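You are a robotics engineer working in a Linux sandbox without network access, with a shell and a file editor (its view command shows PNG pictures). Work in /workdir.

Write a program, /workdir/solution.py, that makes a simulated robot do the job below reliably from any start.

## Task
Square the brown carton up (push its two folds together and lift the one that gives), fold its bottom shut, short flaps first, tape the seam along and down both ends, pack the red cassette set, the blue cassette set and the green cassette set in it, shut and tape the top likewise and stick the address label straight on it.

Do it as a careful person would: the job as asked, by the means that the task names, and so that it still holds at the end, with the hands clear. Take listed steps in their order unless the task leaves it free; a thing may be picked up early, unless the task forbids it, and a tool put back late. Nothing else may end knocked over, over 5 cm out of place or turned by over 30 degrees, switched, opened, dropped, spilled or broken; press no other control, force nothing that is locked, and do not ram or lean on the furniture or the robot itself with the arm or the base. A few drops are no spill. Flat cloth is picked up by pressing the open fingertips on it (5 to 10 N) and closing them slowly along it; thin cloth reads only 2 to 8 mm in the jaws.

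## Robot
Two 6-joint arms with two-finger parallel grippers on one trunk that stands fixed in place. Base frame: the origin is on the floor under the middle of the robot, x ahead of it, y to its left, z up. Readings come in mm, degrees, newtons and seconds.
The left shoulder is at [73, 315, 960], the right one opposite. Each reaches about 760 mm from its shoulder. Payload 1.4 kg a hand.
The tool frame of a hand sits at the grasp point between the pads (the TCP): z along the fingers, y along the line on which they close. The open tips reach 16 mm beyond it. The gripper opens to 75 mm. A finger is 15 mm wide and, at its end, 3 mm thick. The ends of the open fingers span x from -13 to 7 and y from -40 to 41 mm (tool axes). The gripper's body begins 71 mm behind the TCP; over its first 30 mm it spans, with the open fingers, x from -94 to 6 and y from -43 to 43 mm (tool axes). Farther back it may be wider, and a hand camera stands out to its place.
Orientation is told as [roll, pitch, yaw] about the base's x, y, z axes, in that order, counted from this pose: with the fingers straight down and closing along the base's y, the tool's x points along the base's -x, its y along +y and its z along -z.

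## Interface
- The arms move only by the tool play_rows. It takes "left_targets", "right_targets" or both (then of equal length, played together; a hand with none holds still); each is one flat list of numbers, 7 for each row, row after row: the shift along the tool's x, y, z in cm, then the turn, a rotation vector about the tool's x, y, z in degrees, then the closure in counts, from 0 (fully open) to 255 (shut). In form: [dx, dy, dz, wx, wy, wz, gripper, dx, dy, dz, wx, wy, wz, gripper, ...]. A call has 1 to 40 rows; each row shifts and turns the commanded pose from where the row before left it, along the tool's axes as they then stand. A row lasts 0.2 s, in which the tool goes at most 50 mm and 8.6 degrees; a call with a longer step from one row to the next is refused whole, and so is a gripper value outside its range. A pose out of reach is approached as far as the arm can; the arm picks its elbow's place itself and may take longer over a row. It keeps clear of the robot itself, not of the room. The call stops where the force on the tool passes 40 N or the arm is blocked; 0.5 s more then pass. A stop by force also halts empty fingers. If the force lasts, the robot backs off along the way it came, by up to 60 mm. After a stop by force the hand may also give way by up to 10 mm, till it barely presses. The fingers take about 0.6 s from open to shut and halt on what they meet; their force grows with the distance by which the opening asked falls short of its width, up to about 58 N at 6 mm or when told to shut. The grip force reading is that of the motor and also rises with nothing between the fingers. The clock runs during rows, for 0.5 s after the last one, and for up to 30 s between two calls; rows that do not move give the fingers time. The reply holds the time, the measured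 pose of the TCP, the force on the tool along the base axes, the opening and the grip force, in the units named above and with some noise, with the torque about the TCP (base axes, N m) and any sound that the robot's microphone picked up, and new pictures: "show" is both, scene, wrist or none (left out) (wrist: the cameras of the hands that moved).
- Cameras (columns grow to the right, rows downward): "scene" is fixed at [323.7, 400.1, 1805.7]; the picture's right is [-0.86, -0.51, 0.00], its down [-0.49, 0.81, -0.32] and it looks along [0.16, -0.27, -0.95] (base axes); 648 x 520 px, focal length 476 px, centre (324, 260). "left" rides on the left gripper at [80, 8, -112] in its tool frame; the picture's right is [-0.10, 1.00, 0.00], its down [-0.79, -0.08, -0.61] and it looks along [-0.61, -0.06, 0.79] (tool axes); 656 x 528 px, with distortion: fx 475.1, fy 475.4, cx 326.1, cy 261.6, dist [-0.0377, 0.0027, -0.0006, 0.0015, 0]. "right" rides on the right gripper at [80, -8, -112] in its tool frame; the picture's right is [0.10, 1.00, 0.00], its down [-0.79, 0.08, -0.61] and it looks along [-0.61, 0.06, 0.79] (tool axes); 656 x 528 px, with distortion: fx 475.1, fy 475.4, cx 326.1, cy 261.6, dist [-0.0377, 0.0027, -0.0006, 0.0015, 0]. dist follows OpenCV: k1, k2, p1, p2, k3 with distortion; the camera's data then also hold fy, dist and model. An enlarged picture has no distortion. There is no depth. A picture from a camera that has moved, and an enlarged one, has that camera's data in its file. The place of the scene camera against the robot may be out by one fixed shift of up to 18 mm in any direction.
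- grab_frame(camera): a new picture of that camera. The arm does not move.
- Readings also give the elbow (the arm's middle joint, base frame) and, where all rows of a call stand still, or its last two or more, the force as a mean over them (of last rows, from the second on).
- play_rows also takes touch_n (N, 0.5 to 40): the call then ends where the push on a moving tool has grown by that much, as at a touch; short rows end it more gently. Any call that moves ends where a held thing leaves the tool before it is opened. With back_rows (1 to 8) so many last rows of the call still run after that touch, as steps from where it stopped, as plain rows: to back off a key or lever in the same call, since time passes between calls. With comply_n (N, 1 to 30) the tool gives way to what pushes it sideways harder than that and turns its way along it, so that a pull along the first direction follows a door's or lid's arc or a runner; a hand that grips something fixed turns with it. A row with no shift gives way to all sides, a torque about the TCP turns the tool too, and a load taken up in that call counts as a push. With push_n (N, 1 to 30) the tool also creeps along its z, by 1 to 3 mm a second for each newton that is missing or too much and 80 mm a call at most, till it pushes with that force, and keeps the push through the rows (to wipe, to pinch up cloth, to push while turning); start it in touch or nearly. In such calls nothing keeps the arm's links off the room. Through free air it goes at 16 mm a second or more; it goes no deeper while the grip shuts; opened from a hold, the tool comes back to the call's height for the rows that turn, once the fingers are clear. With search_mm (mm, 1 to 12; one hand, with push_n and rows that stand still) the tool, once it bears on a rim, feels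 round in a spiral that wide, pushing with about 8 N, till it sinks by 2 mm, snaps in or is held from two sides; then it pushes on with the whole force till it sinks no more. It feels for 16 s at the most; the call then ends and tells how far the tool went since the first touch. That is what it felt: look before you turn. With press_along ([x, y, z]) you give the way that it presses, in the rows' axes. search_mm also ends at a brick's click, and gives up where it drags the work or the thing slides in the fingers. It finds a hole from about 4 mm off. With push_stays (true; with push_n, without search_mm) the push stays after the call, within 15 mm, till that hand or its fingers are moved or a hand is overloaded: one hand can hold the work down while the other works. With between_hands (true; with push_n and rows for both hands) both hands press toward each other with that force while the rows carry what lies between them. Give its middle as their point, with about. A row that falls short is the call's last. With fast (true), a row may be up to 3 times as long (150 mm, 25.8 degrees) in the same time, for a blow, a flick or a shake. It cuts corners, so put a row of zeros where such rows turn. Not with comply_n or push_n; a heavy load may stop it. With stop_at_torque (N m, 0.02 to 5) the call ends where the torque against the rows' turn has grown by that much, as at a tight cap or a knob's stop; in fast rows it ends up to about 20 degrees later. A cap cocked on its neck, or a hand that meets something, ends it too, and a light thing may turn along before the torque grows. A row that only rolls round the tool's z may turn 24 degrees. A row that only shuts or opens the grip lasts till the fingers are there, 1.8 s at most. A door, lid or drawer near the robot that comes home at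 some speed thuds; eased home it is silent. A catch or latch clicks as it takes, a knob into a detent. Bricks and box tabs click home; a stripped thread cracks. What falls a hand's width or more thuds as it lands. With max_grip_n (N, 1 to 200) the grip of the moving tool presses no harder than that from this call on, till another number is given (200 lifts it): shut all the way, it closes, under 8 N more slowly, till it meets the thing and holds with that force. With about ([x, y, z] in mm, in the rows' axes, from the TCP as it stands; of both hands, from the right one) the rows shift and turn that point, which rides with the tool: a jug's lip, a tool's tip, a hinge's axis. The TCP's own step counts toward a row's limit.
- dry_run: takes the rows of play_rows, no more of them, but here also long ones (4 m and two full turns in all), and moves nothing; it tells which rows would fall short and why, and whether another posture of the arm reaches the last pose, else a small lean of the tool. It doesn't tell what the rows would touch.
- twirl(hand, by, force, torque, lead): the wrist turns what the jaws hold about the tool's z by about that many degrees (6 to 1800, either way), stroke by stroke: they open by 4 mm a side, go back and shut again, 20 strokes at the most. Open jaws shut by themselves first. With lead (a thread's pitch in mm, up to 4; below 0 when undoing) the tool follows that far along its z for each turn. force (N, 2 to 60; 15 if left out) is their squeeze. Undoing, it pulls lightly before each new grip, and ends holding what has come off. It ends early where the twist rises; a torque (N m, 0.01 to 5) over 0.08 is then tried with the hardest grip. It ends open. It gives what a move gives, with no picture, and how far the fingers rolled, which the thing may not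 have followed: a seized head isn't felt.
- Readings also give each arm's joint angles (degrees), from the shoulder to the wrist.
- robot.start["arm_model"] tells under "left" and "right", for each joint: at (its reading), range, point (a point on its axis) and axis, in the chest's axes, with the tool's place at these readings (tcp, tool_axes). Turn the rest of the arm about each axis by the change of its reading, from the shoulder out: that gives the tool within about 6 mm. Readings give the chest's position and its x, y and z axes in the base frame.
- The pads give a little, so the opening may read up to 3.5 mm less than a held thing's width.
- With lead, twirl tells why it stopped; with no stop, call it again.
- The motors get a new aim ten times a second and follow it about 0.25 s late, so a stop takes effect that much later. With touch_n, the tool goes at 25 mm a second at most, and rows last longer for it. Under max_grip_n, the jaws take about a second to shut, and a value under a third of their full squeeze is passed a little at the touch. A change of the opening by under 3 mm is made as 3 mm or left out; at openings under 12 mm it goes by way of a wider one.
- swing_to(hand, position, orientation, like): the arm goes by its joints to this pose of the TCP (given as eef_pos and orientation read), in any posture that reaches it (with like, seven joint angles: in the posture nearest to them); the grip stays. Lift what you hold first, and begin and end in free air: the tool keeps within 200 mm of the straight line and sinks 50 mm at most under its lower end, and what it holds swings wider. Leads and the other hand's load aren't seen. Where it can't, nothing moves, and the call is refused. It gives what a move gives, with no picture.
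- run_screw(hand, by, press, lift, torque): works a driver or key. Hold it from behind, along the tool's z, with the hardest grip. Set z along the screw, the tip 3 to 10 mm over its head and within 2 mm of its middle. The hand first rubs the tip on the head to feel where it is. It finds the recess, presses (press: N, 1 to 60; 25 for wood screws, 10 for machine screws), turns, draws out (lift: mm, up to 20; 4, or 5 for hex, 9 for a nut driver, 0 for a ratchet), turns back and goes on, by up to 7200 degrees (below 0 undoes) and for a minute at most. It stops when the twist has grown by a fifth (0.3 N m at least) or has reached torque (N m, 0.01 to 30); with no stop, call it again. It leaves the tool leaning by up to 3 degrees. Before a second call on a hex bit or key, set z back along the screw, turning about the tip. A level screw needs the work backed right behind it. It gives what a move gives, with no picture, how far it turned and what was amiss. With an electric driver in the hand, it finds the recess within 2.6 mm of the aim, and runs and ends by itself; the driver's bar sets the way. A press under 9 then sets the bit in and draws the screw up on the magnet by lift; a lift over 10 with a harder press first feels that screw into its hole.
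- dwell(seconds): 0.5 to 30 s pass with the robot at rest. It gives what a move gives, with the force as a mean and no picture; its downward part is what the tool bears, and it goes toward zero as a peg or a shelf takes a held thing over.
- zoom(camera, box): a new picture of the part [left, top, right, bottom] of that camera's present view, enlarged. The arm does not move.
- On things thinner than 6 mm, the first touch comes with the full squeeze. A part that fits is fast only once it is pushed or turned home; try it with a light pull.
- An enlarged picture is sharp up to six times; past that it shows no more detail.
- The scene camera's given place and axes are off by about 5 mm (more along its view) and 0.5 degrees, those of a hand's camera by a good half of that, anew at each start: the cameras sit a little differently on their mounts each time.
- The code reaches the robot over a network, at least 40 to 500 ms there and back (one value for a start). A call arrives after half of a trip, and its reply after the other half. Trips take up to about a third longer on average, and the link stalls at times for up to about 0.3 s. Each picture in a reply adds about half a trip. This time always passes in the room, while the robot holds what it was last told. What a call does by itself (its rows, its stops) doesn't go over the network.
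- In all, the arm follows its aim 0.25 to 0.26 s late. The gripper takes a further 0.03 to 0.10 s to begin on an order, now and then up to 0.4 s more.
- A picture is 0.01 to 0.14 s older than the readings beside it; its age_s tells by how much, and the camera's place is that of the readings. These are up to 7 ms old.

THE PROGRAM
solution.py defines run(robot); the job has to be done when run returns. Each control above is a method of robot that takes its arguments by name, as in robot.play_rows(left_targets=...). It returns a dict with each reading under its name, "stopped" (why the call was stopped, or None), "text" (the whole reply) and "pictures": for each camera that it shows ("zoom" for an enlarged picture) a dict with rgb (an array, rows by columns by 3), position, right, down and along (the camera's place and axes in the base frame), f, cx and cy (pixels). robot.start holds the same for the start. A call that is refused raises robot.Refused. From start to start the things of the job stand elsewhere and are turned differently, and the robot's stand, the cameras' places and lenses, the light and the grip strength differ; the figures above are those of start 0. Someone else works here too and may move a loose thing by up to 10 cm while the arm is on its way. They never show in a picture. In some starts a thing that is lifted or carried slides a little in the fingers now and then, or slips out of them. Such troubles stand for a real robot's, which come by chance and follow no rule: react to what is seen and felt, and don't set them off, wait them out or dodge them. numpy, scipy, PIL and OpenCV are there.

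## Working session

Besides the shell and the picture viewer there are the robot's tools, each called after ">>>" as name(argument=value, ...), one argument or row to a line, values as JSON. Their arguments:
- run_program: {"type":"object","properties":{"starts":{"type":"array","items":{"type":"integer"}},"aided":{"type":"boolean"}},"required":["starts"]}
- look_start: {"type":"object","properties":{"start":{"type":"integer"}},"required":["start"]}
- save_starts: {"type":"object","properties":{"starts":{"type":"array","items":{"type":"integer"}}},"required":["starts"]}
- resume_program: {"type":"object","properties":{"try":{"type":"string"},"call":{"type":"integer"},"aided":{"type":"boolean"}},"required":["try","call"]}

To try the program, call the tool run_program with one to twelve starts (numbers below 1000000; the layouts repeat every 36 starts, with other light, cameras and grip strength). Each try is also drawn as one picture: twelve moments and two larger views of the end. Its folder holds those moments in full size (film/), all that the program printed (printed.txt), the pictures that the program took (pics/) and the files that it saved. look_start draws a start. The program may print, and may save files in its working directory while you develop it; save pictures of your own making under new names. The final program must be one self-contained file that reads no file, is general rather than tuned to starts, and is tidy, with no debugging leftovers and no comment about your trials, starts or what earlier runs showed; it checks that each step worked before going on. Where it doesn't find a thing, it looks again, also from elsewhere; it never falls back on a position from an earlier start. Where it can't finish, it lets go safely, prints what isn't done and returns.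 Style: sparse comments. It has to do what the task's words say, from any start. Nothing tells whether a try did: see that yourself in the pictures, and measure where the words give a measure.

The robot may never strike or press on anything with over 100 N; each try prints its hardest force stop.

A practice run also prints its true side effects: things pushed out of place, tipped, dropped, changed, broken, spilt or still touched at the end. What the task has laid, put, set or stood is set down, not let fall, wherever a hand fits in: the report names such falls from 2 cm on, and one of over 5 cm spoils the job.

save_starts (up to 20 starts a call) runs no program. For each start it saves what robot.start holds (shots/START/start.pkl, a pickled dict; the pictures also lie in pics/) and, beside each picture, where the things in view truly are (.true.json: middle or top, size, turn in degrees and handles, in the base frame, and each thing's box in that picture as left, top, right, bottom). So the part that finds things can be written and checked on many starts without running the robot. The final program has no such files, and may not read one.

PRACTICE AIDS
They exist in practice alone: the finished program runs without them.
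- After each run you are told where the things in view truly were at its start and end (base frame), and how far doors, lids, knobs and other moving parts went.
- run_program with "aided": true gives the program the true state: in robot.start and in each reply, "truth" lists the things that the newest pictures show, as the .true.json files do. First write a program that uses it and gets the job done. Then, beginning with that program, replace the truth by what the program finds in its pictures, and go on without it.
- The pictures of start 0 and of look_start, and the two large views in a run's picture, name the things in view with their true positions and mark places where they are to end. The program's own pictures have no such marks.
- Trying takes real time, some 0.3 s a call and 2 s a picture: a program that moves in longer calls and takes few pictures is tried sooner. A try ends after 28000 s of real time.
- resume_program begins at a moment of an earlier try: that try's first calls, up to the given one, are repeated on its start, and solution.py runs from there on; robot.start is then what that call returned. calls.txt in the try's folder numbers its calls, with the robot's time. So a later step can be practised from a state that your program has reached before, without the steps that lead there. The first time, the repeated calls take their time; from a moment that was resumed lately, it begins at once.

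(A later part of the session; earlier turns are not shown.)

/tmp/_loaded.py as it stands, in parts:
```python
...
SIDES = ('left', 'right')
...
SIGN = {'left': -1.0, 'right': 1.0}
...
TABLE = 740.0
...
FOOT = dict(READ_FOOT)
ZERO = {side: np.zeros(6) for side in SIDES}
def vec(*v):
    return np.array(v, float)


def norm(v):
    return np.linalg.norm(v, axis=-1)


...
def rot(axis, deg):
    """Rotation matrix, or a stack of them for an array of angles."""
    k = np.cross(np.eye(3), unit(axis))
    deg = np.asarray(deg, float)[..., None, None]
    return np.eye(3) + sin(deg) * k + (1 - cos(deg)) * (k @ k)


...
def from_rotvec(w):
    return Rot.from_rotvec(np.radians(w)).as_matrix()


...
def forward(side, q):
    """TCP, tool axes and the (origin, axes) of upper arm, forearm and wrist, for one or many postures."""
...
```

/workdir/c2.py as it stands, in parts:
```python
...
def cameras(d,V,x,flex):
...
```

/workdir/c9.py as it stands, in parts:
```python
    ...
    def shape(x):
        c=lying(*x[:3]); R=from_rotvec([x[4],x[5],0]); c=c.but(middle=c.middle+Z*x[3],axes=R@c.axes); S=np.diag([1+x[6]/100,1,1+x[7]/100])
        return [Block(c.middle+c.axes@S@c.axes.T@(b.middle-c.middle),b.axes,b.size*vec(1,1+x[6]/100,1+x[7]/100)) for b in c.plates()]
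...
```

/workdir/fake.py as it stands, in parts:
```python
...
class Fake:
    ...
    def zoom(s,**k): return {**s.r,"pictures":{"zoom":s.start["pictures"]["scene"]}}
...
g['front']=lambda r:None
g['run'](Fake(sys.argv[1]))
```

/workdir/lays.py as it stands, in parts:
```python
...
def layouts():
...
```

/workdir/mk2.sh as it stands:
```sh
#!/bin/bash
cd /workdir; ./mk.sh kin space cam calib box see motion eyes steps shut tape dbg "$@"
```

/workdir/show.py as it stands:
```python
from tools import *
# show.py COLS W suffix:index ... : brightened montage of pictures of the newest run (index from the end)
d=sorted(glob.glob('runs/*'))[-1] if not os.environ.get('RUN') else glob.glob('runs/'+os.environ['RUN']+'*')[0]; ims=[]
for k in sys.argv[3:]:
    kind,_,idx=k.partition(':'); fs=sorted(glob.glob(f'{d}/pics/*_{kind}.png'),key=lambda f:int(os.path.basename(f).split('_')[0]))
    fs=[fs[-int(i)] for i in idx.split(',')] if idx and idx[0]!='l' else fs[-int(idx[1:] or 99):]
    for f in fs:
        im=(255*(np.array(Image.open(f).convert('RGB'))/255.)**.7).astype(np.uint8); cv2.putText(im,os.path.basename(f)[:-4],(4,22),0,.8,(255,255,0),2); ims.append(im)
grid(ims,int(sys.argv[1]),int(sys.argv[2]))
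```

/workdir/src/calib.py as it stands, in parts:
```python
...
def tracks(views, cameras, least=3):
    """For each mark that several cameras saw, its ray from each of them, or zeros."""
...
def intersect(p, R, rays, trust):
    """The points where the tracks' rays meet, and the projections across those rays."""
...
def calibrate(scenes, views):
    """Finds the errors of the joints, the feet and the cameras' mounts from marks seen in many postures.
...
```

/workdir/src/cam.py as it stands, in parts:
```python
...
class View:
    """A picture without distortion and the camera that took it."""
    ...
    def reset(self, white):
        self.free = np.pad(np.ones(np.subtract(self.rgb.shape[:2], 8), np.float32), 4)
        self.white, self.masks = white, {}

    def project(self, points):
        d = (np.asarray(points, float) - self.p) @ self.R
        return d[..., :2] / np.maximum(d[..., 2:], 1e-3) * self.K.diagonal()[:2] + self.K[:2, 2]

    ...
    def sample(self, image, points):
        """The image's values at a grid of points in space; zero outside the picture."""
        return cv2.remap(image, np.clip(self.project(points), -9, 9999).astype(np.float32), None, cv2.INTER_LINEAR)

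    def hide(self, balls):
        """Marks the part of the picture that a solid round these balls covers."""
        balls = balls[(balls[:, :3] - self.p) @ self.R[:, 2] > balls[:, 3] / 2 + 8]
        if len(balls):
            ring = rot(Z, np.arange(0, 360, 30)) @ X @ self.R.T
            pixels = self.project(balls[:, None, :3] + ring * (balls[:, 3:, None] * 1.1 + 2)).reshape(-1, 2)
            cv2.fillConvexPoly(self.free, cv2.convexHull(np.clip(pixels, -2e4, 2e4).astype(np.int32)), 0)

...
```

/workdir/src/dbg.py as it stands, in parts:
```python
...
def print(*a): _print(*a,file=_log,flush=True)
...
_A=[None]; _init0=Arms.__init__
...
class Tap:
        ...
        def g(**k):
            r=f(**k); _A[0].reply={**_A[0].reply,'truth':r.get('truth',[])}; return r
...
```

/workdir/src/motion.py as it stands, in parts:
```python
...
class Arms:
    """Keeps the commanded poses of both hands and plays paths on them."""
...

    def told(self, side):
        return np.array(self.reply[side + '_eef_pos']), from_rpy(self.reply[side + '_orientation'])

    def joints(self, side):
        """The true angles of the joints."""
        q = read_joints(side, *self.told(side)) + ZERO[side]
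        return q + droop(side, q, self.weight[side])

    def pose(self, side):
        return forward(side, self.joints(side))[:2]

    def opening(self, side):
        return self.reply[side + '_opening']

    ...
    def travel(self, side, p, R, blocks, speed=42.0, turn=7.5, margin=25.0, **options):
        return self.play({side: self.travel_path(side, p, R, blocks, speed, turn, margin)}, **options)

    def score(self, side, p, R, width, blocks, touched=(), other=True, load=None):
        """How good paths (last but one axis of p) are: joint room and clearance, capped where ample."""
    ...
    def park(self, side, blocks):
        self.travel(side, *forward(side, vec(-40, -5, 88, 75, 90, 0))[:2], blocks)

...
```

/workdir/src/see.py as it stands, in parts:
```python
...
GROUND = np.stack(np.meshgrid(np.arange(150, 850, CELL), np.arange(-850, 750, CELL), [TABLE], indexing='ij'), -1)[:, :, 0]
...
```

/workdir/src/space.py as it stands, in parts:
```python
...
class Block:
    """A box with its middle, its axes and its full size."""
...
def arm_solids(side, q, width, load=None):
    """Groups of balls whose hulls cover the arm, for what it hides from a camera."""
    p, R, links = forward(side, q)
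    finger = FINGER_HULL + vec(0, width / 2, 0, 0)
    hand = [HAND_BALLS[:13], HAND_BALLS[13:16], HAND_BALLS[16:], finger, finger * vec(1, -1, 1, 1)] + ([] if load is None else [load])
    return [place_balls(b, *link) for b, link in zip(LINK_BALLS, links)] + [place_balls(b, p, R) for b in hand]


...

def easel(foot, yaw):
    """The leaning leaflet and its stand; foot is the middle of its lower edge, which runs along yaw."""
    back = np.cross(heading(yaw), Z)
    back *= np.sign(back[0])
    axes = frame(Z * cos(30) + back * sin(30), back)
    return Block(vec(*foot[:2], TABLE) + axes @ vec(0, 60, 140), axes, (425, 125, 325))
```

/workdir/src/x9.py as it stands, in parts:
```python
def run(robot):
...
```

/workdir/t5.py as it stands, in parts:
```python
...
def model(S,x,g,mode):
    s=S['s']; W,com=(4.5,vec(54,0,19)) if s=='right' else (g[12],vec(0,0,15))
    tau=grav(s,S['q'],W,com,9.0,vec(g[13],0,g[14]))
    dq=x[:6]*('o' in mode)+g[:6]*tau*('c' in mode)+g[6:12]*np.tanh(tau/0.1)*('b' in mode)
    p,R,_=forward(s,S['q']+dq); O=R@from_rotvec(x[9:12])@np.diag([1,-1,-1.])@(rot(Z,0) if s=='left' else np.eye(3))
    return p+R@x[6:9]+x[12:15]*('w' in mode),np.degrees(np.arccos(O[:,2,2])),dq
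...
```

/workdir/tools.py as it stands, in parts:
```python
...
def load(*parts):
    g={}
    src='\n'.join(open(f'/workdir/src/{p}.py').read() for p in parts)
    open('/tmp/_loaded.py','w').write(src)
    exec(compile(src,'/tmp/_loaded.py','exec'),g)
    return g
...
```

```bash
cd /workdir; cat src/x5.py src/x6.py; ls runs | tail -16; tail -22 runs/051*/solution.py | head -5 >/dev/null; cat runs/051*/log.txt | cut -c1-150 | tail -32
```

```text
def run(robot):
    a=Arms(robot); B=[OB[0],Block((419,514,776),90,CASSETTE),Block((496,496,776),90,CASSETTE)]+OB[3:]+[TABLE_TOP]
    box=true_box(robot) or Carton((472,-33,859),-37)
    length, across = box.axes[:, 0], box.axes[:, 1]
    first,second=(1,1),(1,-1)
    pin=lambda t:(box.on_flap(first,t,50,75),box.flap_axes(first,t)@rot(X,100)@rot(Z,-90))
    if robot.__class__.__name__=='Fake':
        a.closure['left']=255; a.travel('left',*pin(70),B)
    a.move('left',*braced('left',*pin(56),-Z*2,np.zeros(3)))
    angles = vec(-18, -8, 0, 7, 15, 22, 30, 40, 50, 60, 70, 80, 92)
    rt, rf = fold_tips(box, second, angles, 60, -62)
    R = best_of(tip_plan(a, 'right', rt, hands(bearing(across)+vec(0,15,30),(30,42),(0,)), B, [box.flap(second, angles), box.body()], other=True), 'L2')
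    rp = tip_path('right', rt, rf, R)
    lp=[braced('left',*pin(56),-Z*2-f*vec(1,1,0),np.zeros(3)) for f in rf]
    a.grip('right',0)
    a.travel('right', *rp[0], B + [box.flap(second), box.body()])
    for part in (slice(0,5),slice(5, 7),slice(7,10), slice(10, 13)):
        a.play({'right': rp[part],'left':lp[part]}, show='scene'); st(a, 'L2'); print('  tips',a.point('right')-rt[part][-1],a.pose('left')[0]-pin(56)[0])
    a.play({'left':[pin(45),pin(35)]})
    a.grip('left',25); a.shift('left',-a.aim['left'][1][:,2]*60,show='scene'); st(a,'out')
    a.play({'right':[(t-R@TIP,R) for t in rt[:5:-1]]},show='scene'); st(a,'off')
    a.shift('right',Z*40); a.park('right',B+[box.body(60)])
    box=true_box(robot) or box; look(a)
    length, across = box.axes[:, 0], box.axes[:, 1]
    tips=np.array([box.at(-20,y,h) for y,h in((8,130),(8,100),(6,85),(3,70),(0,60),(0,54),(0,51))]); lf=-Z*vec(0,0,4,8,10,10,10)[:,None]
    Rs=np.array([frame(length*sin(t)-Z*cos(t),across) for t in (35,45)])
    R=best_of(tip_plan(a,'left',tips,Rs,B,[box.body()],75,other=True),'hold')
    path=tip_path('left',tips,lf,R)
    a.grip('left',75); a.travel('left',*path[0],B+[box.body(),box.flap(first,30),box.flap(second,48)],show='wrist')
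    for part in(slice(0,4),slice(4,7)): a.play({'left':path[part]},show='both'); st(a,'hold')
    print('tip',(a.point('left')-box.middle)@box.axes)
    zoomat(robot,box.middle+Z*50,350)
    gun=(vec(538,-452,769)+rot(Z,-99)@vec(142,-51,0),rot(Z,-99)); g=gun_grip(178,18,-1); p,R=holding(gun,g)
    a.closure['right']=70; a.travel('right',p+Z*70,R,B+[box.body()])
    a.move('right',p,speed=15,show='wrist'); print('grip',a.grip('right',0,max_grip_n=200))
    a.shift('right',Z*30,speed=8)
    a.shift('right',Z*120,speed=15,rest=3,show='both'); rep(a,'right'); truth(a.reply,'gun')
def run(robot):
    a=Arms(robot); B=[OB[0],Block((419,514,776),90,CASSETTE),Block((496,496,776),90,CASSETTE)]+[OB[3],OB[5]]+[TABLE_TOP]
    box=Carton((478,-28.5,859),-37)
    length, across = box.axes[:, 0], box.axes[:, 1]
    g=gun_grip(178,18,-1)
    HL=frame(length*sin(35)-Z*cos(35),across)
    gun=(vec(538,-452,919)+rot(Z,-99)@vec(142,-51,0),rot(Z,-99))
    if robot.__class__.__name__=='Fake':
        a.travel('left',box.at(-20,0,52)-HL@TIP,HL,B)
        a.travel('right',*holding(gun,g),B); a.reply['right_opening']=22
    a.aim['right']=a.command['right']=holding(gun,g)
    a.closure['left']=0; a.closure['right']=255
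    a.shift('left',Z*5,speed=4)
    take_up_gun(a,g); at=-g[0]@g[1]; MEMO['off']=vec(-3,3,18)
    def hp(k,f=(0,0)):
        p,G=gun_pose(box,*k); p,R=holding((p,rot(box.axes[:,0],4)@G),g)
        return braced('right',p+MEMO['off'],R,box.axes[:,0]*f[0]+Z*f[1],at)
    def go(k,f=(0,0),**o):
        a.move('right',*hp(k,f),about=at,show='scene',**{'speed':8,'turn':4,**o}); g1(a,box,g,(k,f))
        MEMO['off']=0.4*MEMO['off']+0.6*(gun_now(a,g)[0]-gun_true(a,g))
    a.travel('right',*hp((135,40,80)),B+[box.body()]); a.level('right'); go((135,0,80)); go((130,-60,80),speed=15)
    go((116,-60,80),(-5,0))
    for h in(-40,-20,-4): go((116,h,80),(-5,1.3))
    robot.grab_frame(camera='left')
    go((119,-2,80)); go((117,16,78)); go((98,17,75)); go((98,12,75),(0,-6)); robot.grab_frame(camera='left'); go((75,12,72),(-1.5,-6))
    K=[(50,12,62),(20,12,55),(-10,12,50),(-40,12,45),(-70,12,40),(-100,12,35),(-120,15,35),(-116,-20,30),(-116,-60,30)]
    rb=arm_balls('right',inverse('right',*map(np.array,zip(*[hp(k) for k in K])))[0],22,a.load['right'])
    Rs=hands(bearing(-across)+np.arange(-60,61,15),(20,30,40,50),range(-180,180,30)); best=None
    for x in(-20,20):
        tips=np.array([box.at(x,60,h) for h in(90,51)]); sc,ps,RR=tip_plan(a,'left',tips,Rs,B,[box.body()],0)
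        top=np.flatnonzero(sc>8); lb=arm_balls('left',inverse('left',ps[top,1],Rs[top])[0],0)
        ap=np.array([gap_between(b,rb).min() for b in lb]); tot=np.minimum(sc[top],ap-3)-30*Rs[top,2,2]; i=tot.argmax(); print(x,tot[i],sc[top[i]],ap[i],Rs[top[i]][:,2],Rs[top[i]][:,0])
        if best is None or tot[i]>best[0]: best=tot[i],tips,Rs[top[i]]
    _,tips,R=best
    a.shift('left',Z*12,speed=4); a.shift('left',Z*30-length*40); box=true_box(robot) or box
    a.grip('left',0); a.travel('left',tips[0]-R@TIP,R,B+[box.body()]); a.level('left')
    a.move('left',tips[1]+Z*16-R@TIP); t=a.feel('left',-Z,30,step=4); print('touch',(t-box.middle)@box.axes); box=true_box(robot) or box
    R=a.pose('left')[1]
    for f in(6,14):
        a.move('left',*braced('left',t-R@TIP,R,-Z*f),speed=5); print(a.point('left')-t,a.force('left')); box=true_box(robot) or box
    for k in K[:6]: go(k,(-1.5,-6))
    box=true_box(robot) or box
    go((-102,16,35)); go((-121,15,35)); go((-121,-6,32)); go((-116,-6,32),(5,0))
    for h in(-25,-45,-60,-75): go((-116,h,25),(5,-1.3))
    box=true_box(robot) or box
    go((-120,-70,25)); go((-118,-70,45)); go((-135,-30,45)); go((-135,40,55),speed=20); go((-135,90,55),speed=20)
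    a.shift('left',Z*60+across*30)
    a.travel('right',holding(gun,g)[0]-Z*50,holding(gun,g)[1],B+[box.body()]); a.park('left',B+[box.body()]); box=true_box(robot) or box
    zoomat(robot,box.at(0,0,30),350)
    watch(a,'left',box.at(-104,0,20),(-37,-60,-90),B+[box.body()],els=(20,30,40,50),ds=(250,300))
046_start13
047_start13
048_start13
049_start13
050_start13
051_start13
052_start13
052_start4
052_start5
053_start13
053_start2
053_start24
053_start7
054_start13
055_start13
056_start13
((116, -20, 80), (-5, 1.3)) true [119, 1, -17] t 79 (93, np.float64(-2.0)) off [-10, 7, 20] F [ 4.7  0.6 -1.1] heard: rip 
((116, -4, 80), (-5, 1.3)) true [111, 9, 6] t 80 (94, np.float64(-2.0)) off [-10, 5, 19] F [5.  1.9 4.2] heard: rip 
((119, -2, 80), (0, 0)) true [115, 7, 5] t 80 (94, np.float64(-1.2)) off [-6, 2, 18] F [-0.6 -1.4  0.1]  
((117, 16, 78), (0, 0)) true [115, 2, 17] t 78 (93, np.float64(-1.9)) off [-7, 5, 20] F [ 0.5 -0.8 -0.7]  
((98, 17, 75), (0, 0)) true [94, -3, 16] t 76 (92, np.float64(-2.3)) off [-7, 7, 21] F [1.7 2.  0.8]  
((98, 12, 75), (0, -6)) true [91, -5, 12] t 76 (92, np.float64(-1.4)) off [-7, 5, 17] F [0.1 0.2 7.6]  
((75, 12, 72), (-1.5, -6)) true [68, -2, 12] t 73 (92, np.float64(-2.2)) off [-9, 7, 16] F [1.9 0.7 7.7] heard: rip 
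-20 37.981333293569335 15.0 20.123055235826783 [-0.1 -0.6 -0.8] [-0.1 -0.8  0.6]
20 34.283628290596184 15.0 18.693201520061933 [ 0.1 -0.8 -0.6] [-0.4 -0.6  0.7]
touch [-21.7  60.   55.4]
[-0.1  3.1 -2. ] [ 2.2 -1.   2.4]
[-0.2  5.3 -5.2] [-0.9 -1.9  7.9]
((50, 12, 62), (-1.5, -6)) true [44, -2, 12] t 63 (92, np.float64(-2.5)) off [-11, 8, 17] F [0.6 1.6 6.8] heard: rip 
((20, 12, 55), (-1.5, -6)) true [17, -2, 12] t 56 (92, np.float64(-2.3)) off [-12, 8, 16] F [-0.1  1.2  7.7] heard: rip 
((-10, 12, 50), (-1.5, -6)) true [-15, -2, 11] t 51 (92, np.float64(-2.3)) off [-12, 8, 16] F [0.3 1.4 6.3] heard: rip 
((-40, 12, 45), (-1.5, -6)) true [-45, -6, 9] t 46 (91, np.float64(-2.8)) off [-13, 9, 15] F [1.  1.  6.2] heard: rip 
((-70, 12, 40), (-1.5, -6)) true [-75, -3, 9] t 42 (91, np.float64(-3.0)) off [-14, 9, 13] F [ 0.5 -2.2  4.7] heard: rip 
((-100, 12, 35), (-1.5, -6)) true [-107, -3, 7] t 37 (91, np.float64(-2.8)) off [-14, 8, 13] F [ 1.9 -1.1  4.3] heard: rip 
((-102, 16, 35), (0, 0)) true [-106, -1, 14] t 37 (92, np.float64(-2.9)) off [-13, 7, 14] F [ 0.6 -0.5  0.6]  
((-121, 15, 35), (0, 0)) true [-125, -3, 15] t 37 (92, np.float64(-2.8)) off [-13, 7, 14] F [ 0.7 -1.7  0.3]  
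((-121, -6, 32), (0, 0)) true [-126, 1, -2] t 34 (93, np.float64(-2.5)) off [-12, 7, 13] F [-0.6  0.   0.8]  
((-116, -6, 32), (5, 0)) true [-100, -15, 6] t 30 (91, np.float64(-2.8)) off [-11, 7, 12] F [-1.2  1.1  1.5]  
((-116, -25, 25), (5, -1.3)) true [-89, -21, 4] t 20 (90, np.float64(-2.7)) off [-13, 4, 9] F [-0.1  1.1  6.1]  
((-116, -45, 25), (5, -1.3)) true [-85, -22, 2] t 16 (90, np.float64(-2.7)) off [-11, 4, 7] F [-1.1  0.8 10.6]  
((-116, -60, 25), (5, -1.3)) true [-82, -23, -1] t 14 (90, np.float64(-2.7)) off [-10, 4, 5] F [-2.1  0.4 13.2]  
((-116, -75, 25), (5, -1.3)) true [-79, -23, -3] t 11 (89, np.float64(-3.5)) off [-10, 4, 3] F [-2.8 -0.3 15.7]  
((-120, -70, 25), (0, 0)) true [-82, -19, -4] t 13 (90, np.float64(-3.7)) off [-14, 5, 4] F [ 1.4 -0.6 14.2]  
((-118, -70, 45), (0, 0)) true [-76, 3, 1] t 34 (96, np.float64(-4.1)) off [-14, 11, 8] F [ 0.3 -1.5 14. ] heard: rip 
((-135, -30, 45), (0, 0)) true [-112, 3, 4] t 40 (94, np.float64(-3.9)) off [-15, 11, 10] F [ 1.1 -0.4  7.4] heard: rip 
((-135, 40, 55), (0, 0)) true [-141, 0, 33] t 56 (92, np.float64(-3.1)) off [-11, 11, 18] F [ 0.5  0.1 -0.5]  
((-135, 90, 55), (0, 0)) true [-136, 0, 84] t 56 (92, np.float64(-3.2)) off [-13, 12, 23] F [ 0.6 -1.2 -2. ]  
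watch (-37, 20, 250, 8)
```

```bash
cd /workdir; python3 - <<'E'
import pickle,numpy as np
np.set_printoptions(precision=1,suppress=True)
import os
print(os.listdir('runs/045_start13'))
r=pickle.load(open('runs/045_start13/rec.pkl','rb'))
print(r[-1].keys()); print(r[-1]['t'],r[-1]['aim'],r[-1].get('closure'))
E
tail -4 runs/045_start13/calls.txt | cut -c1-150; python3 show.py 3 530 2>/dev/null; RUN=051 python3 show.py 3 530 left:1,3 zoom:1
```

```text
['log.txt', 'film', 'calls.txt', 'solution.py', 'printed.txt', 'pics', 'film.png']
161 304.8 s play_rows
162 306.0 s play_rows
163 307.4 s play_rows
164 310.2 s play_rowsTraceback (most recent call last):
  File "<stdin>", line 5, in <module>
FileNotFoundError: [Errno 2] No such file or directory: 'runs/045_start13/rec.pkl'
```

View /tmp/m.png

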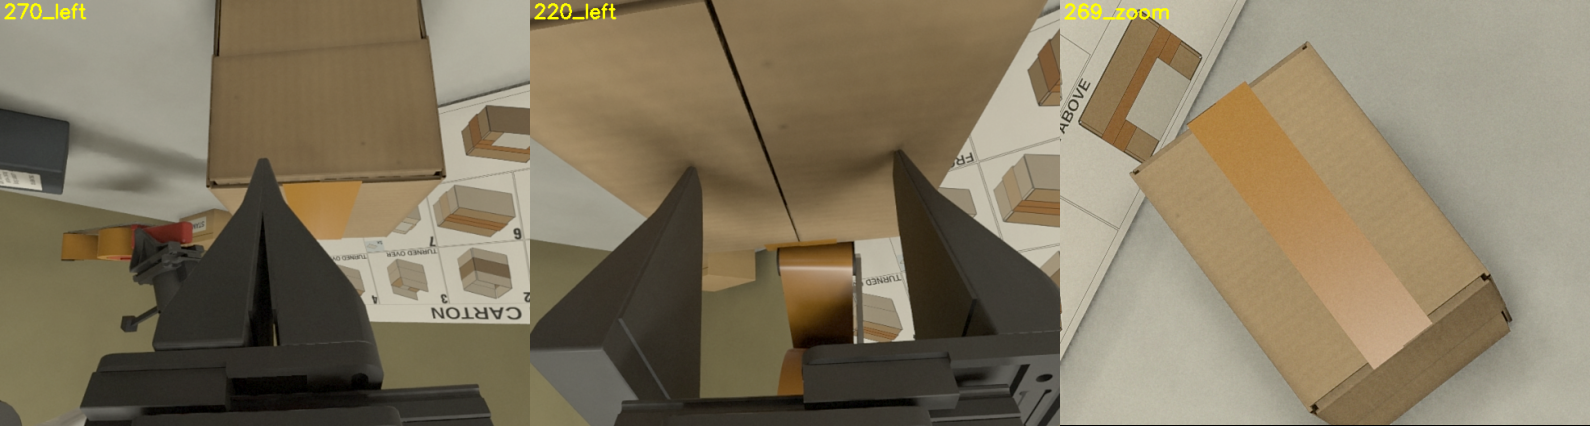

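```bash
cd /workdir; cat src/calib.py c11.py src/x7.py; cat lays.py; cat tools.py | head -60
```

```text
def features(view):
    """Rays in the camera's axes, pixels and descriptors of the marks on bright things."""
    grey = cv2.cvtColor(view.rgb, cv2.COLOR_RGB2GRAY)
    bright = ndimage.maximum_filter(grey, 9) > 0.55 * np.percentile(grey, 97)
    keys, codes = cv2.SIFT_create(1500, contrastThreshold=0.02).detectAndCompute(grey, bright.astype(np.uint8))
    pixels = np.array([k.pt for k in keys]).reshape(-1, 2) - 0.25
    codes = np.sqrt(codes / codes.sum(1, keepdims=True)) if keys else np.zeros((0, 128))
    return unit(view.rays(pixels)) @ view.R, pixels, codes


def matches(a, b, marks_a, marks_b):
    """Index pairs of the marks on one flat thing that views a and b share."""
    (rays_a, pixels_a, codes_a), (rays_b, pixels_b, codes_b) = marks_a, marks_b
    if min(len(codes_a), len(codes_b)) < 15 or norm(a.p - b.p) < 30:
        return np.zeros((0, 2), int)
    apart = np.sqrt(np.maximum(2 - 2 * codes_a @ codes_b.T, 0))
    i, j, nearest = np.arange(len(apart)), apart.argmin(1), np.partition(apart, 1, 1)
    wa, wb = rays_a @ a.R.T, rays_b[j] @ b.R.T
    skew = np.abs(np.cross(wa, wb) @ (b.p - a.p)) / np.maximum(*(norm(np.cross(w, b.p - a.p)) for w in (wa, wb)))
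    keep = (nearest[:, 0] < 0.8 * nearest[:, 1]) & (apart.argmin(0)[j] == i) & (skew < 0.2) & (norm(pixels_a - pixels_b[j]) > 4)
    pairs = np.column_stack([i, j])[keep]
    if len(pairs) >= 15:
        pairs = pairs[cv2.findHomography(pixels_a[pairs[:, 0]], pixels_b[pairs[:, 1]], cv2.RANSAC, 1.5)[1].ravel() > 0]
    return pairs if len(pairs) >= 12 else pairs[:0]


def tracks(views, cameras, least=3):
    """For each mark that several cameras saw, its ray from each of them, or zeros."""
    marks = [features(v) for v in views]
    first = np.cumsum([0] + [len(m[0]) for m in marks])
    links = np.concatenate([matches(views[i], views[j], marks[i], marks[j]) + first[[i, j]]
                            for i, j in itertools.combinations(range(len(views)), 2)])
    graph = sparse.coo_matrix((np.ones(len(links)), links.T), (first[-1], first[-1]))
    count, track = sparse.csgraph.connected_components(graph, directed=False)
    rays = np.zeros((count, max(cameras) + 1, 3))
    rays[track, np.repeat(cameras, np.diff(first))] = np.concatenate([m[0] for m in marks])
    return rays[rays.any(-1).sum(1) >= least]


def intersect(p, R, rays, trust):
    """The points where the tracks' rays meet, and the projections across those rays."""
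    w = (R @ rays[..., None])[..., 0]
    across = np.eye(3) - w[..., None] * w[..., None, :]
    weighted = trust[..., None, None] * across
    spread = np.linalg.inv(weighted.sum(1) + 1e-9 * np.eye(3))
    return (spread @ (weighted @ p[..., None]).sum(1))[..., 0], spread, w, across


def adjust(place, sigma, rays):
    """Bundle adjustment: the values, each within its sigma, for which the cameras place(values) agree."""
    seen = rays.any(-1)
    values, trust = np.zeros(len(sigma)), seen * 1.0
    for scale in np.r_[np.geomspace(60, 0.6, 14), 0.6, 0.6] / 475:
        p, R = place(values)
        for _ in range(2):
            points = intersect(p, R, rays, trust)[0]
            depth = np.maximum(norm(points[:, None] - p), 100)
            miss = norm((points[:, None] - p) / depth[..., None] - (R @ rays[..., None])[..., 0])
            trust = seen / (1 + (miss / scale) ** 2) ** 2 / (depth * max(scale / 8, 0.4 / 475)) ** 2
        points, spread, w, across = intersect(p, R, rays, trust)
        J = np.concatenate([-across, np.radians(depth)[..., None, None] * np.cross(np.eye(3), w[..., None, :])], -1)
        weighted = trust[..., None, None] * np.swapaxes(J, -1, -2)
        slope = (weighted @ (points[:, None] - p)[..., None]).sum(0).ravel()
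        coupled = weighted.reshape(len(rays), -1, 3)
        H = linalg.block_diag(*(weighted @ J).sum(0)) - np.tensordot(coupled @ spread, coupled, ([0, 2], [0, 2]))
        moved = (place(values + 1e-3 * step) for step in np.diag(sigma))
        G = np.array([np.hstack([q - p, rotvec(Q @ np.swapaxes(R, 1, 2))]).ravel() / 1e-3 for q, Q in moved])
        values = values - sigma * np.linalg.solve(G @ H @ G.T + np.eye(len(sigma)), G @ slope + values / sigma)
    return values, points, seen & (miss < 1 / 475)


def calibrate(scenes, views):
    """Finds the errors of the joints, the feet and the cameras' mounts from marks seen in many postures.

    Returns them by camera, the marks' places and how many marks each camera had a share in."""
    rays = tracks(scenes + views, [0] * len(scenes) + list(range(1, len(views) + 1)))
    groups = {s: [i for i, v in enumerate(views) if v.source == s] for s in SIDES}
    q, offsets, turns = (np.array(x) for x in zip(*[(v.arms[v.source][0], *v.mount) for v in views]))

    def place(values):
        p, R = np.zeros((len(views) + 1, 3)), np.zeros((len(views) + 1, 3, 3))
        p[0], R[0] = scenes[0].mount[0] + values[:3], scenes[0].mount[1] @ from_rotvec(values[3:6])
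        for (side, group), e in zip(groups.items(), values[6:36].reshape(2, 15)):
            tcp, axes, _ = forward(side, q[group] + e[6:12])
            own = values[36:].reshape(-1, 6)[group]
            p[1:][group] = tcp + e[12:] + (axes @ (offsets[group] + e[:3])[..., None])[..., 0] + own[:, :3]
            R[1:][group] = axes @ turns[group] @ from_rotvec(e[3:6] + own[:, 3:])
        return p, R

    arm = np.repeat((2.5, 0.3, 0.5, 2.5, 5), 3)
    sigma = np.r_[np.repeat((10, 0.5), 3), arm, arm, np.tile(np.repeat((0.8, 0.12), 3), len(views))]
    values, points, used = adjust(place, sigma, rays)
    errors = dict(zip(('scene', *SIDES), np.split(values[:36], (6, 21))))
    return errors, points[used.sum(1) >= 3], used.sum(0), place(values)
from tools import *
G=load('kin','space','cam','calib','box','see','motion','eyes'); globals().update(G)
np.set_printoptions(precision=2,suppress=True,linewidth=200)
for st in(13,2,7,24):
    for s in SIDES: FOOT[s]=READ_FOOT[s]*1.; ZERO[s]=np.zeros(6)
    d=pickle.load(open(f'runs/053_start{st}/cal.pkl','rb')); V=[]
    E=Eyes.__new__(Eyes); E.error={s:np.zeros(6) for s in('scene',*SIDES)}; E.white=dict.fromkeys(E.error,vec(150,145,130))
    for n,p,h,_ in d:
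        v=View(p,n); v.arms={}; v.mount=v.p,v.R
        if h is not None: q=read_joints(n,*h); v.arms={n:(q+droop(n,q),75,None)}; v.mount=(v.p-h[0])@h[1],h[1].T@v.R
        V.append(E.place(v))
    e,P,n,_=calibrate(V[:10],V[10:])
    for s in e: E.error[s]=e[s][:6]
    for s in SIDES: ZERO[s]=e[s][6:12]; FOOT[s]=FOOT[s]+e[s][12:]
    for v in V: E.place(v)
    for src in E.error:
        pts=GROUND[36:90:3,70:250:3]; c=np.concatenate([v.sample(v.rgb,pts)[v.sample(v.free,pts)>.9] for v in V if v.source==src]).astype(float)
        E.white[src]=np.median(c[c.min(1)>0.6*np.percentile(c.min(1),85)],0)
    for v in V: E.place(v)
    T={t['name']+str(t.get('centre')):t for x in d for t in x[3]}.values(); D=[]
    print(st,e['scene'],e['left'][6:],e['right'][6:])
    for t in T:
        if t['name'] in('brown carton','cassette set'):
            g=vec(*t['centre'][:2],t['yaw'],0)
            if t['name']=='brown carton': shape=lambda x:(lambda c:c.but(middle=c.middle+Z*x[3]).plates())(lying(*x[:3])); col='card'
            else:
                shape=lambda x:[Block(vec(x[0],x[1],776+x[3]),x[2],CASSETTE)]
                col=max(('red','green','blue'),key=lambda c:sum(v.sample(v.mask(c),np.array([[t['centre']]])).sum() for v in V))
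            x,s,n=fit(shape,g,(8,8,2,6),V[10:],col,spacing=12); print('  ',col,g[:3],x-g,round(s,2),n); D.append(x-g)
    D=np.mean(D,0)[[0,1,3]]
    for s in SIDES: FOOT[s]=FOOT[s]-D
    E.error['scene'][:3]-=D
    pickle.dump((FOOT,ZERO,E.error,E.white),open(f'cal{st}.pkl','wb'))
def looking(side,eye,target,roll,off=12):
    along=unit(target-eye); down=unit(np.cross(along,np.cross(along,Z))) ; down=rot(along,roll)@-down
    C=np.column_stack([np.cross(down,along),down,along])@rot(X,-off)
    s=-SIGN[side]; M=np.column_stack([vec(-0.10*s,1,0),vec(-0.79,-0.08*s,-0.61),vec(-0.61,-0.06*s,0.79)])
    R=Rot.from_matrix(C@M.T).as_matrix(); return eye-R@vec(80,8*s,-112),R
def run(robot):
    a=Arms(robot); low=Block((600,0,740),0,(1200,2400,190)); leaf=easel((580,0),90); leaf.size[0]=900
    for s in SIDES: a.park(s,[low,leaf])
    r=robot.grab_frame(camera='scene'); out=[('scene',r['pictures']['scene'],None,r.get('truth'))]
    H,W=r['pictures']['scene']['rgb'].shape[:2]
    for i in range(3):
        for j in range(3):
            r=robot.zoom(camera='scene',box=[int(i*W*.31),int(j*H*.31),int(i*W*.31+W*.38),int(j*H*.31+H*.38)]); out.append(('scene',r['pictures'].get('zoom'),None,r.get('truth')))
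    rng=np.random.default_rng(3)
    for s in SIDES:
        views=[]; y=-SIGN[s]
        while len(views)<22:
            table=len(views)>=14
            target=vec(rng.uniform(380,520),y*rng.uniform(50,380),760) if table else vec(760,0,880)
            eye=vec(rng.uniform(120,520),y*rng.uniform(-100,520),rng.uniform(950,1400))
            p,R=looking(s,eye,target,rng.uniform(-130,130))
            if not 300<norm(eye-target)<(480 if table else 650) or a.score(s,p[None,None],R[None,None],75,[low,leaf])[0]<12: continue
            views.append(inverse(s,p,R)[0])
        while views:
            i=int(np.argmin([np.abs(q-a.posture(s)).max() for q in views])); q=views.pop(i)
            try: a.travel(s,*forward(s,q)[:2],[low,leaf],speed=46,turn=8,show='wrist')
            except Trouble: continue
            out.append((s,a.reply['pictures'][s],a.pose(s),a.reply.get('truth')))
        a.park(s,[low,leaf])
    if robot.__class__.__name__!='Fake': pickle.dump(out,open('cal.pkl','wb'))
import json,glob,pickle
import numpy as np
def layouts():
    L={}
    for s in range(36):
        T={}
        fs=glob.glob(f'/workdir/shots/{s}/pics/*.true.json')+glob.glob(f'/workdir/shots/{s+36}/pics/*.true.json')+glob.glob(f'/workdir/shots/{s+72}/pics/*.true.json')
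        for f in fs:
            for t in json.load(open(f))['things']:
                if 'centre' in t and 'yaw' in t: T[t['name']+(str(t['centre']) if 'cass' in t['name'] else '')]=(*t['centre'][:2],t['yaw'])
        L[s]=dict(carton=T.get('brown carton'),feeder=T.get('label feeder'),label=T.get('address label'),gun=T.get('red tape gun'),leaf=T.get('leaflet'),cas=[v for k,v in T.items() if 'cass' in k])
    return L
if __name__=='__main__':
    for s,l in layouts().items(): print(s,[k for k,v in l.items() if v is None],end='; ')
import sys,json,pickle,glob,os
import numpy as np, cv2
from PIL import Image
def load(*parts):
    g={}
    src='\n'.join(open(f'/workdir/src/{p}.py').read() for p in parts)
    open('/tmp/_loaded.py','w').write(src)
    exec(compile(src,'/tmp/_loaded.py','exec'),g)
    return g
def pic(path):
    d=json.load(open(path[:-4]+'.json')); d['rgb']=np.array(Image.open(path).convert('RGB')); return d
def draw(img,view,segs,col=(0,255,0)):
    for a,b in segs:
        u=view.project([a,b])
        if np.abs(u).max()<5000: cv2.line(img,tuple((u[0]*16).astype(int)),tuple((u[1]*16).astype(int)),col,1,cv2.LINE_AA,4)
def grid(ims,cols,w=None,out='/tmp/m.png'):
    if w: ims=[cv2.resize(i,(w,int(i.shape[0]*w/i.shape[1])),interpolation=cv2.INTER_AREA) for i in ims]
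    W=max(i.shape[1] for i in ims);H=max(i.shape[0] for i in ims)
    m=np.zeros((H*((len(ims)+cols-1)//cols),W*cols,3),np.uint8)
    for k,i in enumerate(ims):
        if i.ndim==2: i=np.dstack([i]*3)
        m[H*(k//cols):H*(k//cols)+i.shape[0],W*(k%cols):W*(k%cols)+i.shape[1]]=i
    Image.fromarray(m).save(out)
def overlay(G,v,blocks,col=(0,255,0),size=None,centre=None,out=420,others=()):
    S=G['edge_samples'](blocks,5); blocks=[G['facing'](b,v.p) for b in blocks]; P,_=G['edge_points'](blocks,S); P=P[G['first_hit'](v.p,P,list(blocks)+list(others),.6)>1]
    c=np.mean([b.middle for b in blocks],0) if centre is None else centre
    size=size or 2.2*np.linalg.norm(P-c,axis=1).max()
    k=out/(size*v.K[0,0]/max((c-v.p)@v.R[:,2],50)); u0=v.project(c); M=np.array([[k,0,out/2-k*u0[0]],[0,k,out/2-k*u0[1]]])
    img=cv2.warpAffine((v.rgb*(0.55+0.45*v.free[...,None])).astype(np.uint8),M,(out,out),flags=cv2.INTER_CUBIC)
    img=np.clip(img*1.25,0,255).astype(np.uint8)
    for u in v.project(P)*k+M[:,2]:
        if np.abs(u).max()<3000: cv2.circle(img,tuple(np.rint(u*16).astype(int)),10,col,-1,cv2.LINE_AA,4)
    return img
```

```bash
cd /workdir; python3 - <<'E'
from lays import *
for s,l in layouts().items():
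    f=lambda v:'-' if v is None else '%d,%d,%d'%tuple(v)
    print(s,'C',f(l['carton']),'F',f(l['feeder']),'G',f(l['gun']),'K',' '.join(f(c) for c in l['cas']))
E
```

```text
0 C 515,100,-90 F 481,-280,-90 G - K 440,303,75 551,343,-7 500,453,-170
1 C 506,-178,-76 F 464,-549,-78 G - K 363,-212,-79 665,12,102 513,108,-135
2 C 332,62,-83 F - G - K 292,254,-165 414,362,10 336,498,-124
3 C 409,80,-81 F 382,-313,-75 G - K 423,222,-180 484,311,-7 551,417,-30
4 C 406,-96,17 F 394,-421,-102 G 576,-428,-94 K 507,121,-166 522,195,177 324,311,40
5 C 437,33,-3 F 387,-207,-101 G - K 431,241,172 541,329,86 377,378,-100
6 C 478,142,-105 F 398,-166,-112 G - K 486,301,6 508,391,-14 370,483,64
7 C - F 443,-398,-112 G - K 532,156,-6 611,258,-171 463,408,-111
8 C 465,146,-150 F - G - K 276,320,-85 501,380,121 346,448,-25
9 C 380,98,-86 F 375,-261,-87 G - K 518,291,-29 512,481,123 387,351,-68
10 C 515,100,-90 F 481,-280,-90 G - K 570,335,9 392,260,41 571,432,152
11 C 497,55,-79 F 423,-277,-88 G 638,-336,-103 K 456,328,-143 584,310,128 626,459,-24
12 C 365,-26,-50 F 315,-378,-99 G - K 515,198,36 485,329,64 365,204,5
13 C 487,71,-88 F 330,-416,-71 G - K 334,405,-81 346,212,174 508,344,-116
14 C 506,40,-93 F 486,-268,-101 G - K 473,209,176 449,292,26 668,323,89
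15 C 415,150,-90 F 381,-230,-90 G 557,-254,-85 K 420,315,2 340,389,-14 378,522,9
16 C 400,91,-59 F 408,-316,-61 G - K 430,268,174 462,382,-8 597,387,89
17 C 452,169,-89 F 481,-230,-90 G - K 557,363,79 423,397,-167 551,512,145
18 C 468,-88,-84 F 447,-413,-75 G - K 522,87,174 561,179,-25 573,341,-50
19 C 430,36,-121 F 396,-350,-95 G 548,-354,-90 K 380,225,-14 346,319,178 474,342,-128
20 C 442,92,-95 F 415,-291,-98 G - K 628,250,-145 464,300,72 499,453,58
21 C 444,7,-114 F 404,-370,-91 G - K 482,385,165 401,276,-82 508,199,-7
22 C - F 381,-330,-90 G 557,-354,-85 K 366,229,177 506,328,38 396,439,82
23 C 453,59,-101 F 424,-307,-90 G 594,-343,-80 K 423,223,14 599,237,95 470,366,-107
24 C 349,130,-71 F 387,-274,-92 G - K 541,336,108 379,317,-24 406,455,62
25 C 490,52,-92 F 405,-306,-113 G - K 382,279,-84 552,309,20 572,446,102
26 C 440,122,-80 F 363,-247,-87 G 563,-283,-110 K 503,311,6 369,325,-115 516,554,154
27 C 354,116,-89 F - G - K 425,267,-2 276,290,156 395,423,-52
28 C 326,65,-73 F 311,-335,-76 G - K 435,303,23 272,329,89 454,444,-175
29 C 427,121,-98 F 320,-297,-102 G 533,-402,-64 K 362,287,1 529,328,172 355,428,33
30 C 391,55,-97 F 304,-271,-93 G 484,-347,-100 K 516,342,-129 327,272,-54 277,486,-122
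31 C 427,40,-93 F 304,-279,-112 G - K 421,233,174 293,251,122 376,421,-166
32 C 365,100,-90 F 331,-280,-90 G 507,-304,-85 K 431,311,-128 246,271,-126 374,481,114
33 C 455,147,-128 F 278,-201,-83 G 545,-329,-84 K 263,234,-149 279,441,160 465,360,47
34 C 444,56,-14 F 382,-265,-63 G 571,-290,-90 K 444,229,174 340,294,-6 403,457,-63
35 C 371,56,-90 F 354,-308,-94 G - K 326,248,-93 468,240,-71 369,408,114
```

```bash
cd /workdir; cat > src/eyes.py <<'E'
def looking(side, target, azimuth, dip, distance, roll):
    """The hand's poses for which its camera, sighting that way, has the target in the free part of its picture."""
    s = -SIGN[side]
    mount = Rot.from_matrix(np.column_stack([vec(-0.1 * s, 1, 0), vec(-0.79, -0.08 * s, -0.61), vec(-0.61, -0.06 * s, 0.79)]))
    sight = rot(Z, azimuth) @ rot(Y, dip) @ np.column_stack([Y, Z, X])
    R = sight @ rot(Z, roll) @ rot(X, -12) @ mount.as_matrix().T
    return target - sight[..., 2] * distance[..., None] - R @ vec(80, 8 * s, -112), R


class Eyes:
    """Takes pictures and puts their cameras where they truly are."""

    def __init__(self, arms):
        self.a, self.robot = arms, arms.robot
        self.error = {source: np.zeros(6) for source in ('scene', *SIDES)}
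        self.white = dict.fromkeys(self.error, vec(150, 145, 130))
        self.whole = self.scene()

    def view(self, source, picture):
        view, a = View(picture, source), self.a
        p, R = (np.zeros(3), np.eye(3)) if source == 'scene' else a.told(source)
        view.mount = (view.p - p) @ R, R.T @ view.R
        view.arms = {s: (a.joints(s) - ZERO[s], a.opening(s), a.load[s]) for s in SIDES}
        return self.place(view)

    def place(self, view):
        error, source = self.error[view.source], view.source
        p, R = (np.zeros(3), np.eye(3)) if source == 'scene' else forward(source, view.arms[source][0] + ZERO[source])[:2]
        view.p, view.R = p + R @ (view.mount[0] + error[:3]), R @ view.mount[1] @ from_rotvec(error[3:])
        view.reset(self.white[source])
        for side, (q, width, load) in view.arms.items():
            for i, balls in enumerate(arm_solids(side, q + ZERO[side], width, load)):
                if side != source or i not in (1, 2, 4, 5):
                    view.hide(balls)
        return view

    def hand(self, side):
        self.a.reply = self.robot.dwell(seconds=0.5)
        return self.view(side, self.robot.grab_frame(camera=side)['pictures'][side])

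    def scene(self, middle=None, size=420.0):
        """The fixed camera's picture, enlarged round middle."""
        if middle is None:
            return self.view('scene', self.robot.grab_frame(camera='scene')['pictures']['scene'])
        whole = self.whole
        full = vec(*whole.rgb.shape[1::-1])
        half = full / 2 * np.clip(size * whole.K[0, 0] / norm(middle - whole.p) / full[1], 1 / 6, 0.99)
        centre = np.clip(whole.project(middle), half, full - half)
        box = [int(v) for v in (*(centre - half), *(centre + half))]
        return self.view('scene', self.robot.zoom(camera='scene', box=box)['pictures']['zoom'])

    def aim(self, side, target, blocks, azimuth, dip, distance, roll=0.0):
        """Brings a hand's camera to bear on the target, as nearly that way as the arm can."""
        a, noise = self.a, self.a.random.normal(size=(500, 4)) * np.linspace(0, 1.6, 500)[:, None]
        values = vec(azimuth, dip, distance, roll) + noise * (25, 15, 0.15 * distance, 70)
        p, R = looking(side, target, *values.T)
        good = a.score(side, p[:, None], R[:, None], a.width(side), blocks, load=a.load[side]) > 11
        for i in sorted(np.flatnonzero(good), key=lambda i: norm(noise[i]))[:4]:
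            try:
                a.travel(side, p[i], R[i], blocks)
                return
            except Trouble:
                continue

    def look(self, side, *sight, **options):
        self.aim(side, *sight, **options)
        return self.hand(side)

    def survey(self):
        """Looks at the leaflet and the table from many postures and corrects the models of arms and cameras.

        Returns the views of the table and the marks that were seen."""
        a, views, tables, middle = self.a, [], [], vec(780, -50, 890)
        room = [Block((600, 0, TABLE), 0, (1200, 2400, 190)), easel((570, 0), 90, 1200)]
        for side in SIDES:
            a.park(side, room)
        self.whole = self.scene()
        scenes = [self.whole] + [self.scene(vec(450, y, TABLE), 480) for y in (-380, 0, 380)]
        for rolls in ((-25, 25), (-130, -95, -60, -20, 20, 60, 95, 130), (-110, -40, 40, 110), (-80, 0, 80)):
            for side in SIDES:
                s = SIGN[side]
                for roll in rolls:
                    azimuth, dip, distance = a.random.uniform((-5, 8, 330), (50, 50, 560))
                    views.append(self.look(side, middle, room, azimuth * s, dip, distance, roll))
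                for x, y, azimuth in ((470, 0, 35), (480, 250, 0), (450, 500, -15)) if len(rolls) == 8 else ():
                    tables.append(self.look(side, vec(x, -y * s, TABLE), room, azimuth * s, 62, 500))
                a.park(side, room)
            if len(rolls) == 2:
                middle = rough_middle(views, middle)
                scenes.append(self.scene(middle, 520))
                continue
            errors, marks, shares = calibrate(scenes, views + tables)
            if all(sum(n >= 15 for v, n in zip(views + tables, shares[1:]) if v.source == s) >= 8 for s in SIDES):
                break
        for source, error in errors.items():
            self.error[source] = error[:6]
        for side in SIDES:
            ZERO[side], FOOT[side] = errors[side][6:12], FOOT[side] + errors[side][12:]
        self.balance([self.place(v) for v in scenes + tables])
        a.resume()
        return [self.place(v) for v in scenes + tables + views], marks

    def balance(self, views):
        """Takes each camera's white from the grey table."""
        points = GROUND[40:86:3, 80:250:3]
        for source in self.white:
            seen = np.concatenate([v.sample(v.rgb, points)[v.sample(v.free, points) > 0.9] for v in views if v.source == source])
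            self.white[source] = np.median(seen[seen.min(1) > 0.75 * np.percentile(seen.min(1), 85)], 0)

    def shift(self, d, views):
        """Moves the origin of the whole model."""
        for side in SIDES:
            FOOT[side] = FOOT[side] + d
        self.error['scene'][:3] += d
        self.a.resume()
        for view in views:
            self.place(view)
E
python3 - <<'E'
s=open('src/space.py').read()
s=s.replace("def easel(foot, yaw):","def easel(foot, yaw, width=425.0):").replace("(425, 125, 325))","(width, 125, 325))")
open('src/space.py','w').write(s)
s=open('src/calib.py').read()
s=s.replace("    return errors, points[used.sum(1) >= 3], used.sum(0), place(values)","""    return errors, points[used.sum(1) >= 3], used.sum(0)


def rough_middle(views, guess):
    \"\"\"Where the marks that stand high over the table lie, as far as uncorrected cameras tell.\"\"\"
    rays = tracks(views, range(len(views)), 2)
    points = intersect(np.array([v.p for v in views]), np.array([v.R for v in views]), rays, rays.any(-1) * 1.0)[0]
    points = points[(np.abs(points - guess) < (300, 500, 170)).all(1)]
    return vec(*np.percentile(points, (15, 85), 0).mean(0)[:2], guess[2]) if len(points) > 20 else guess""")
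open('src/calib.py','w').write(s)
s=open('src/motion.py').read()
s=s.replace("""    def told(self, side):""","""    def resume(self):
        \"\"\"Takes the hands' aims from where they are.\"\"\"
        self.aim = {s: self.pose(s) for s in SIDES}

    def told(self, side):""")
open('src/motion.py','w').write(s)
s=open('src/dbg.py').read()
s+='''_view0=Eyes.view
def _view(self,source,picture):
    v=_view0(self,source,picture); v.truth=_A[0].reply.get('truth'); v.t=_A[0].reply['time']; v.cal=dict(FOOT),dict(ZERO)
    if _A[0].robot.__class__.__name__!='Fake':
        with open('views.pkl','ab') as f: pickle.dump({k:(cv2.imencode('.png',x)[1] if k=='rgb' else x) for k,x in vars(v).items() if k not in('masks','free')},f)
    return v
Eyes.view=_view
def keep(v,tag=''): return v
def tap(robot): return Tap(robot) if robot.__class__.__name__!='Fake' else robot
'''
open('src/dbg.py','w').write(s)
open('src/x10.py','w').write('''def run(robot):
    import time; t=time.process_time()
    a=Arms(tap(robot)); e=Eyes(a)
    views,marks=e.survey(); print(len(views),len(marks),e.error,ZERO,FOOT,e.white,time.process_time()-t)
    if robot.__class__.__name__!='Fake': pickle.dump((FOOT,ZERO,e.error,e.white,marks),open('cal.pkl','wb'))
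''')
s=open('fake.py').read()
s=s.replace("g['run'](Fake","""g['rough_middle']=lambda v,m:m
g['calibrate']=lambda s,v:({k:np.zeros(15) for k in('scene','left','right')},np.zeros((0,3)),np.full(len(v)+1,99))
g['Eyes'].balance=lambda *a:None
g['run'](Fake""")
open('fake.py','w').write(s)
E
./mk2.sh x10; time python3 fake.py 13; cat log.txt | cut -c1-200
```

```text
31 0 {'scene': array([0., 0., 0., 0., 0., 0.]), 'left': array([0., 0., 0., 0., 0., 0.]), 'right': array([0., 0., 0., 0., 0., 0.])} {'left': array([0., 0., 0., 0., 0., 0.]), 'right': array([0., 0., 0.,
real	0m3.536s
user	0m3.399s
sys	0m0.292s
```

```bash
cd /workdir; for i in $(seq 0 35); do echo $i; done | xargs -P2 -I{} sh -c 'python3 fake.py {} 2>&1 | tail -2 | cut -c1-160 | sed "s/^/{}: /"'
```

```text
(no output)
```

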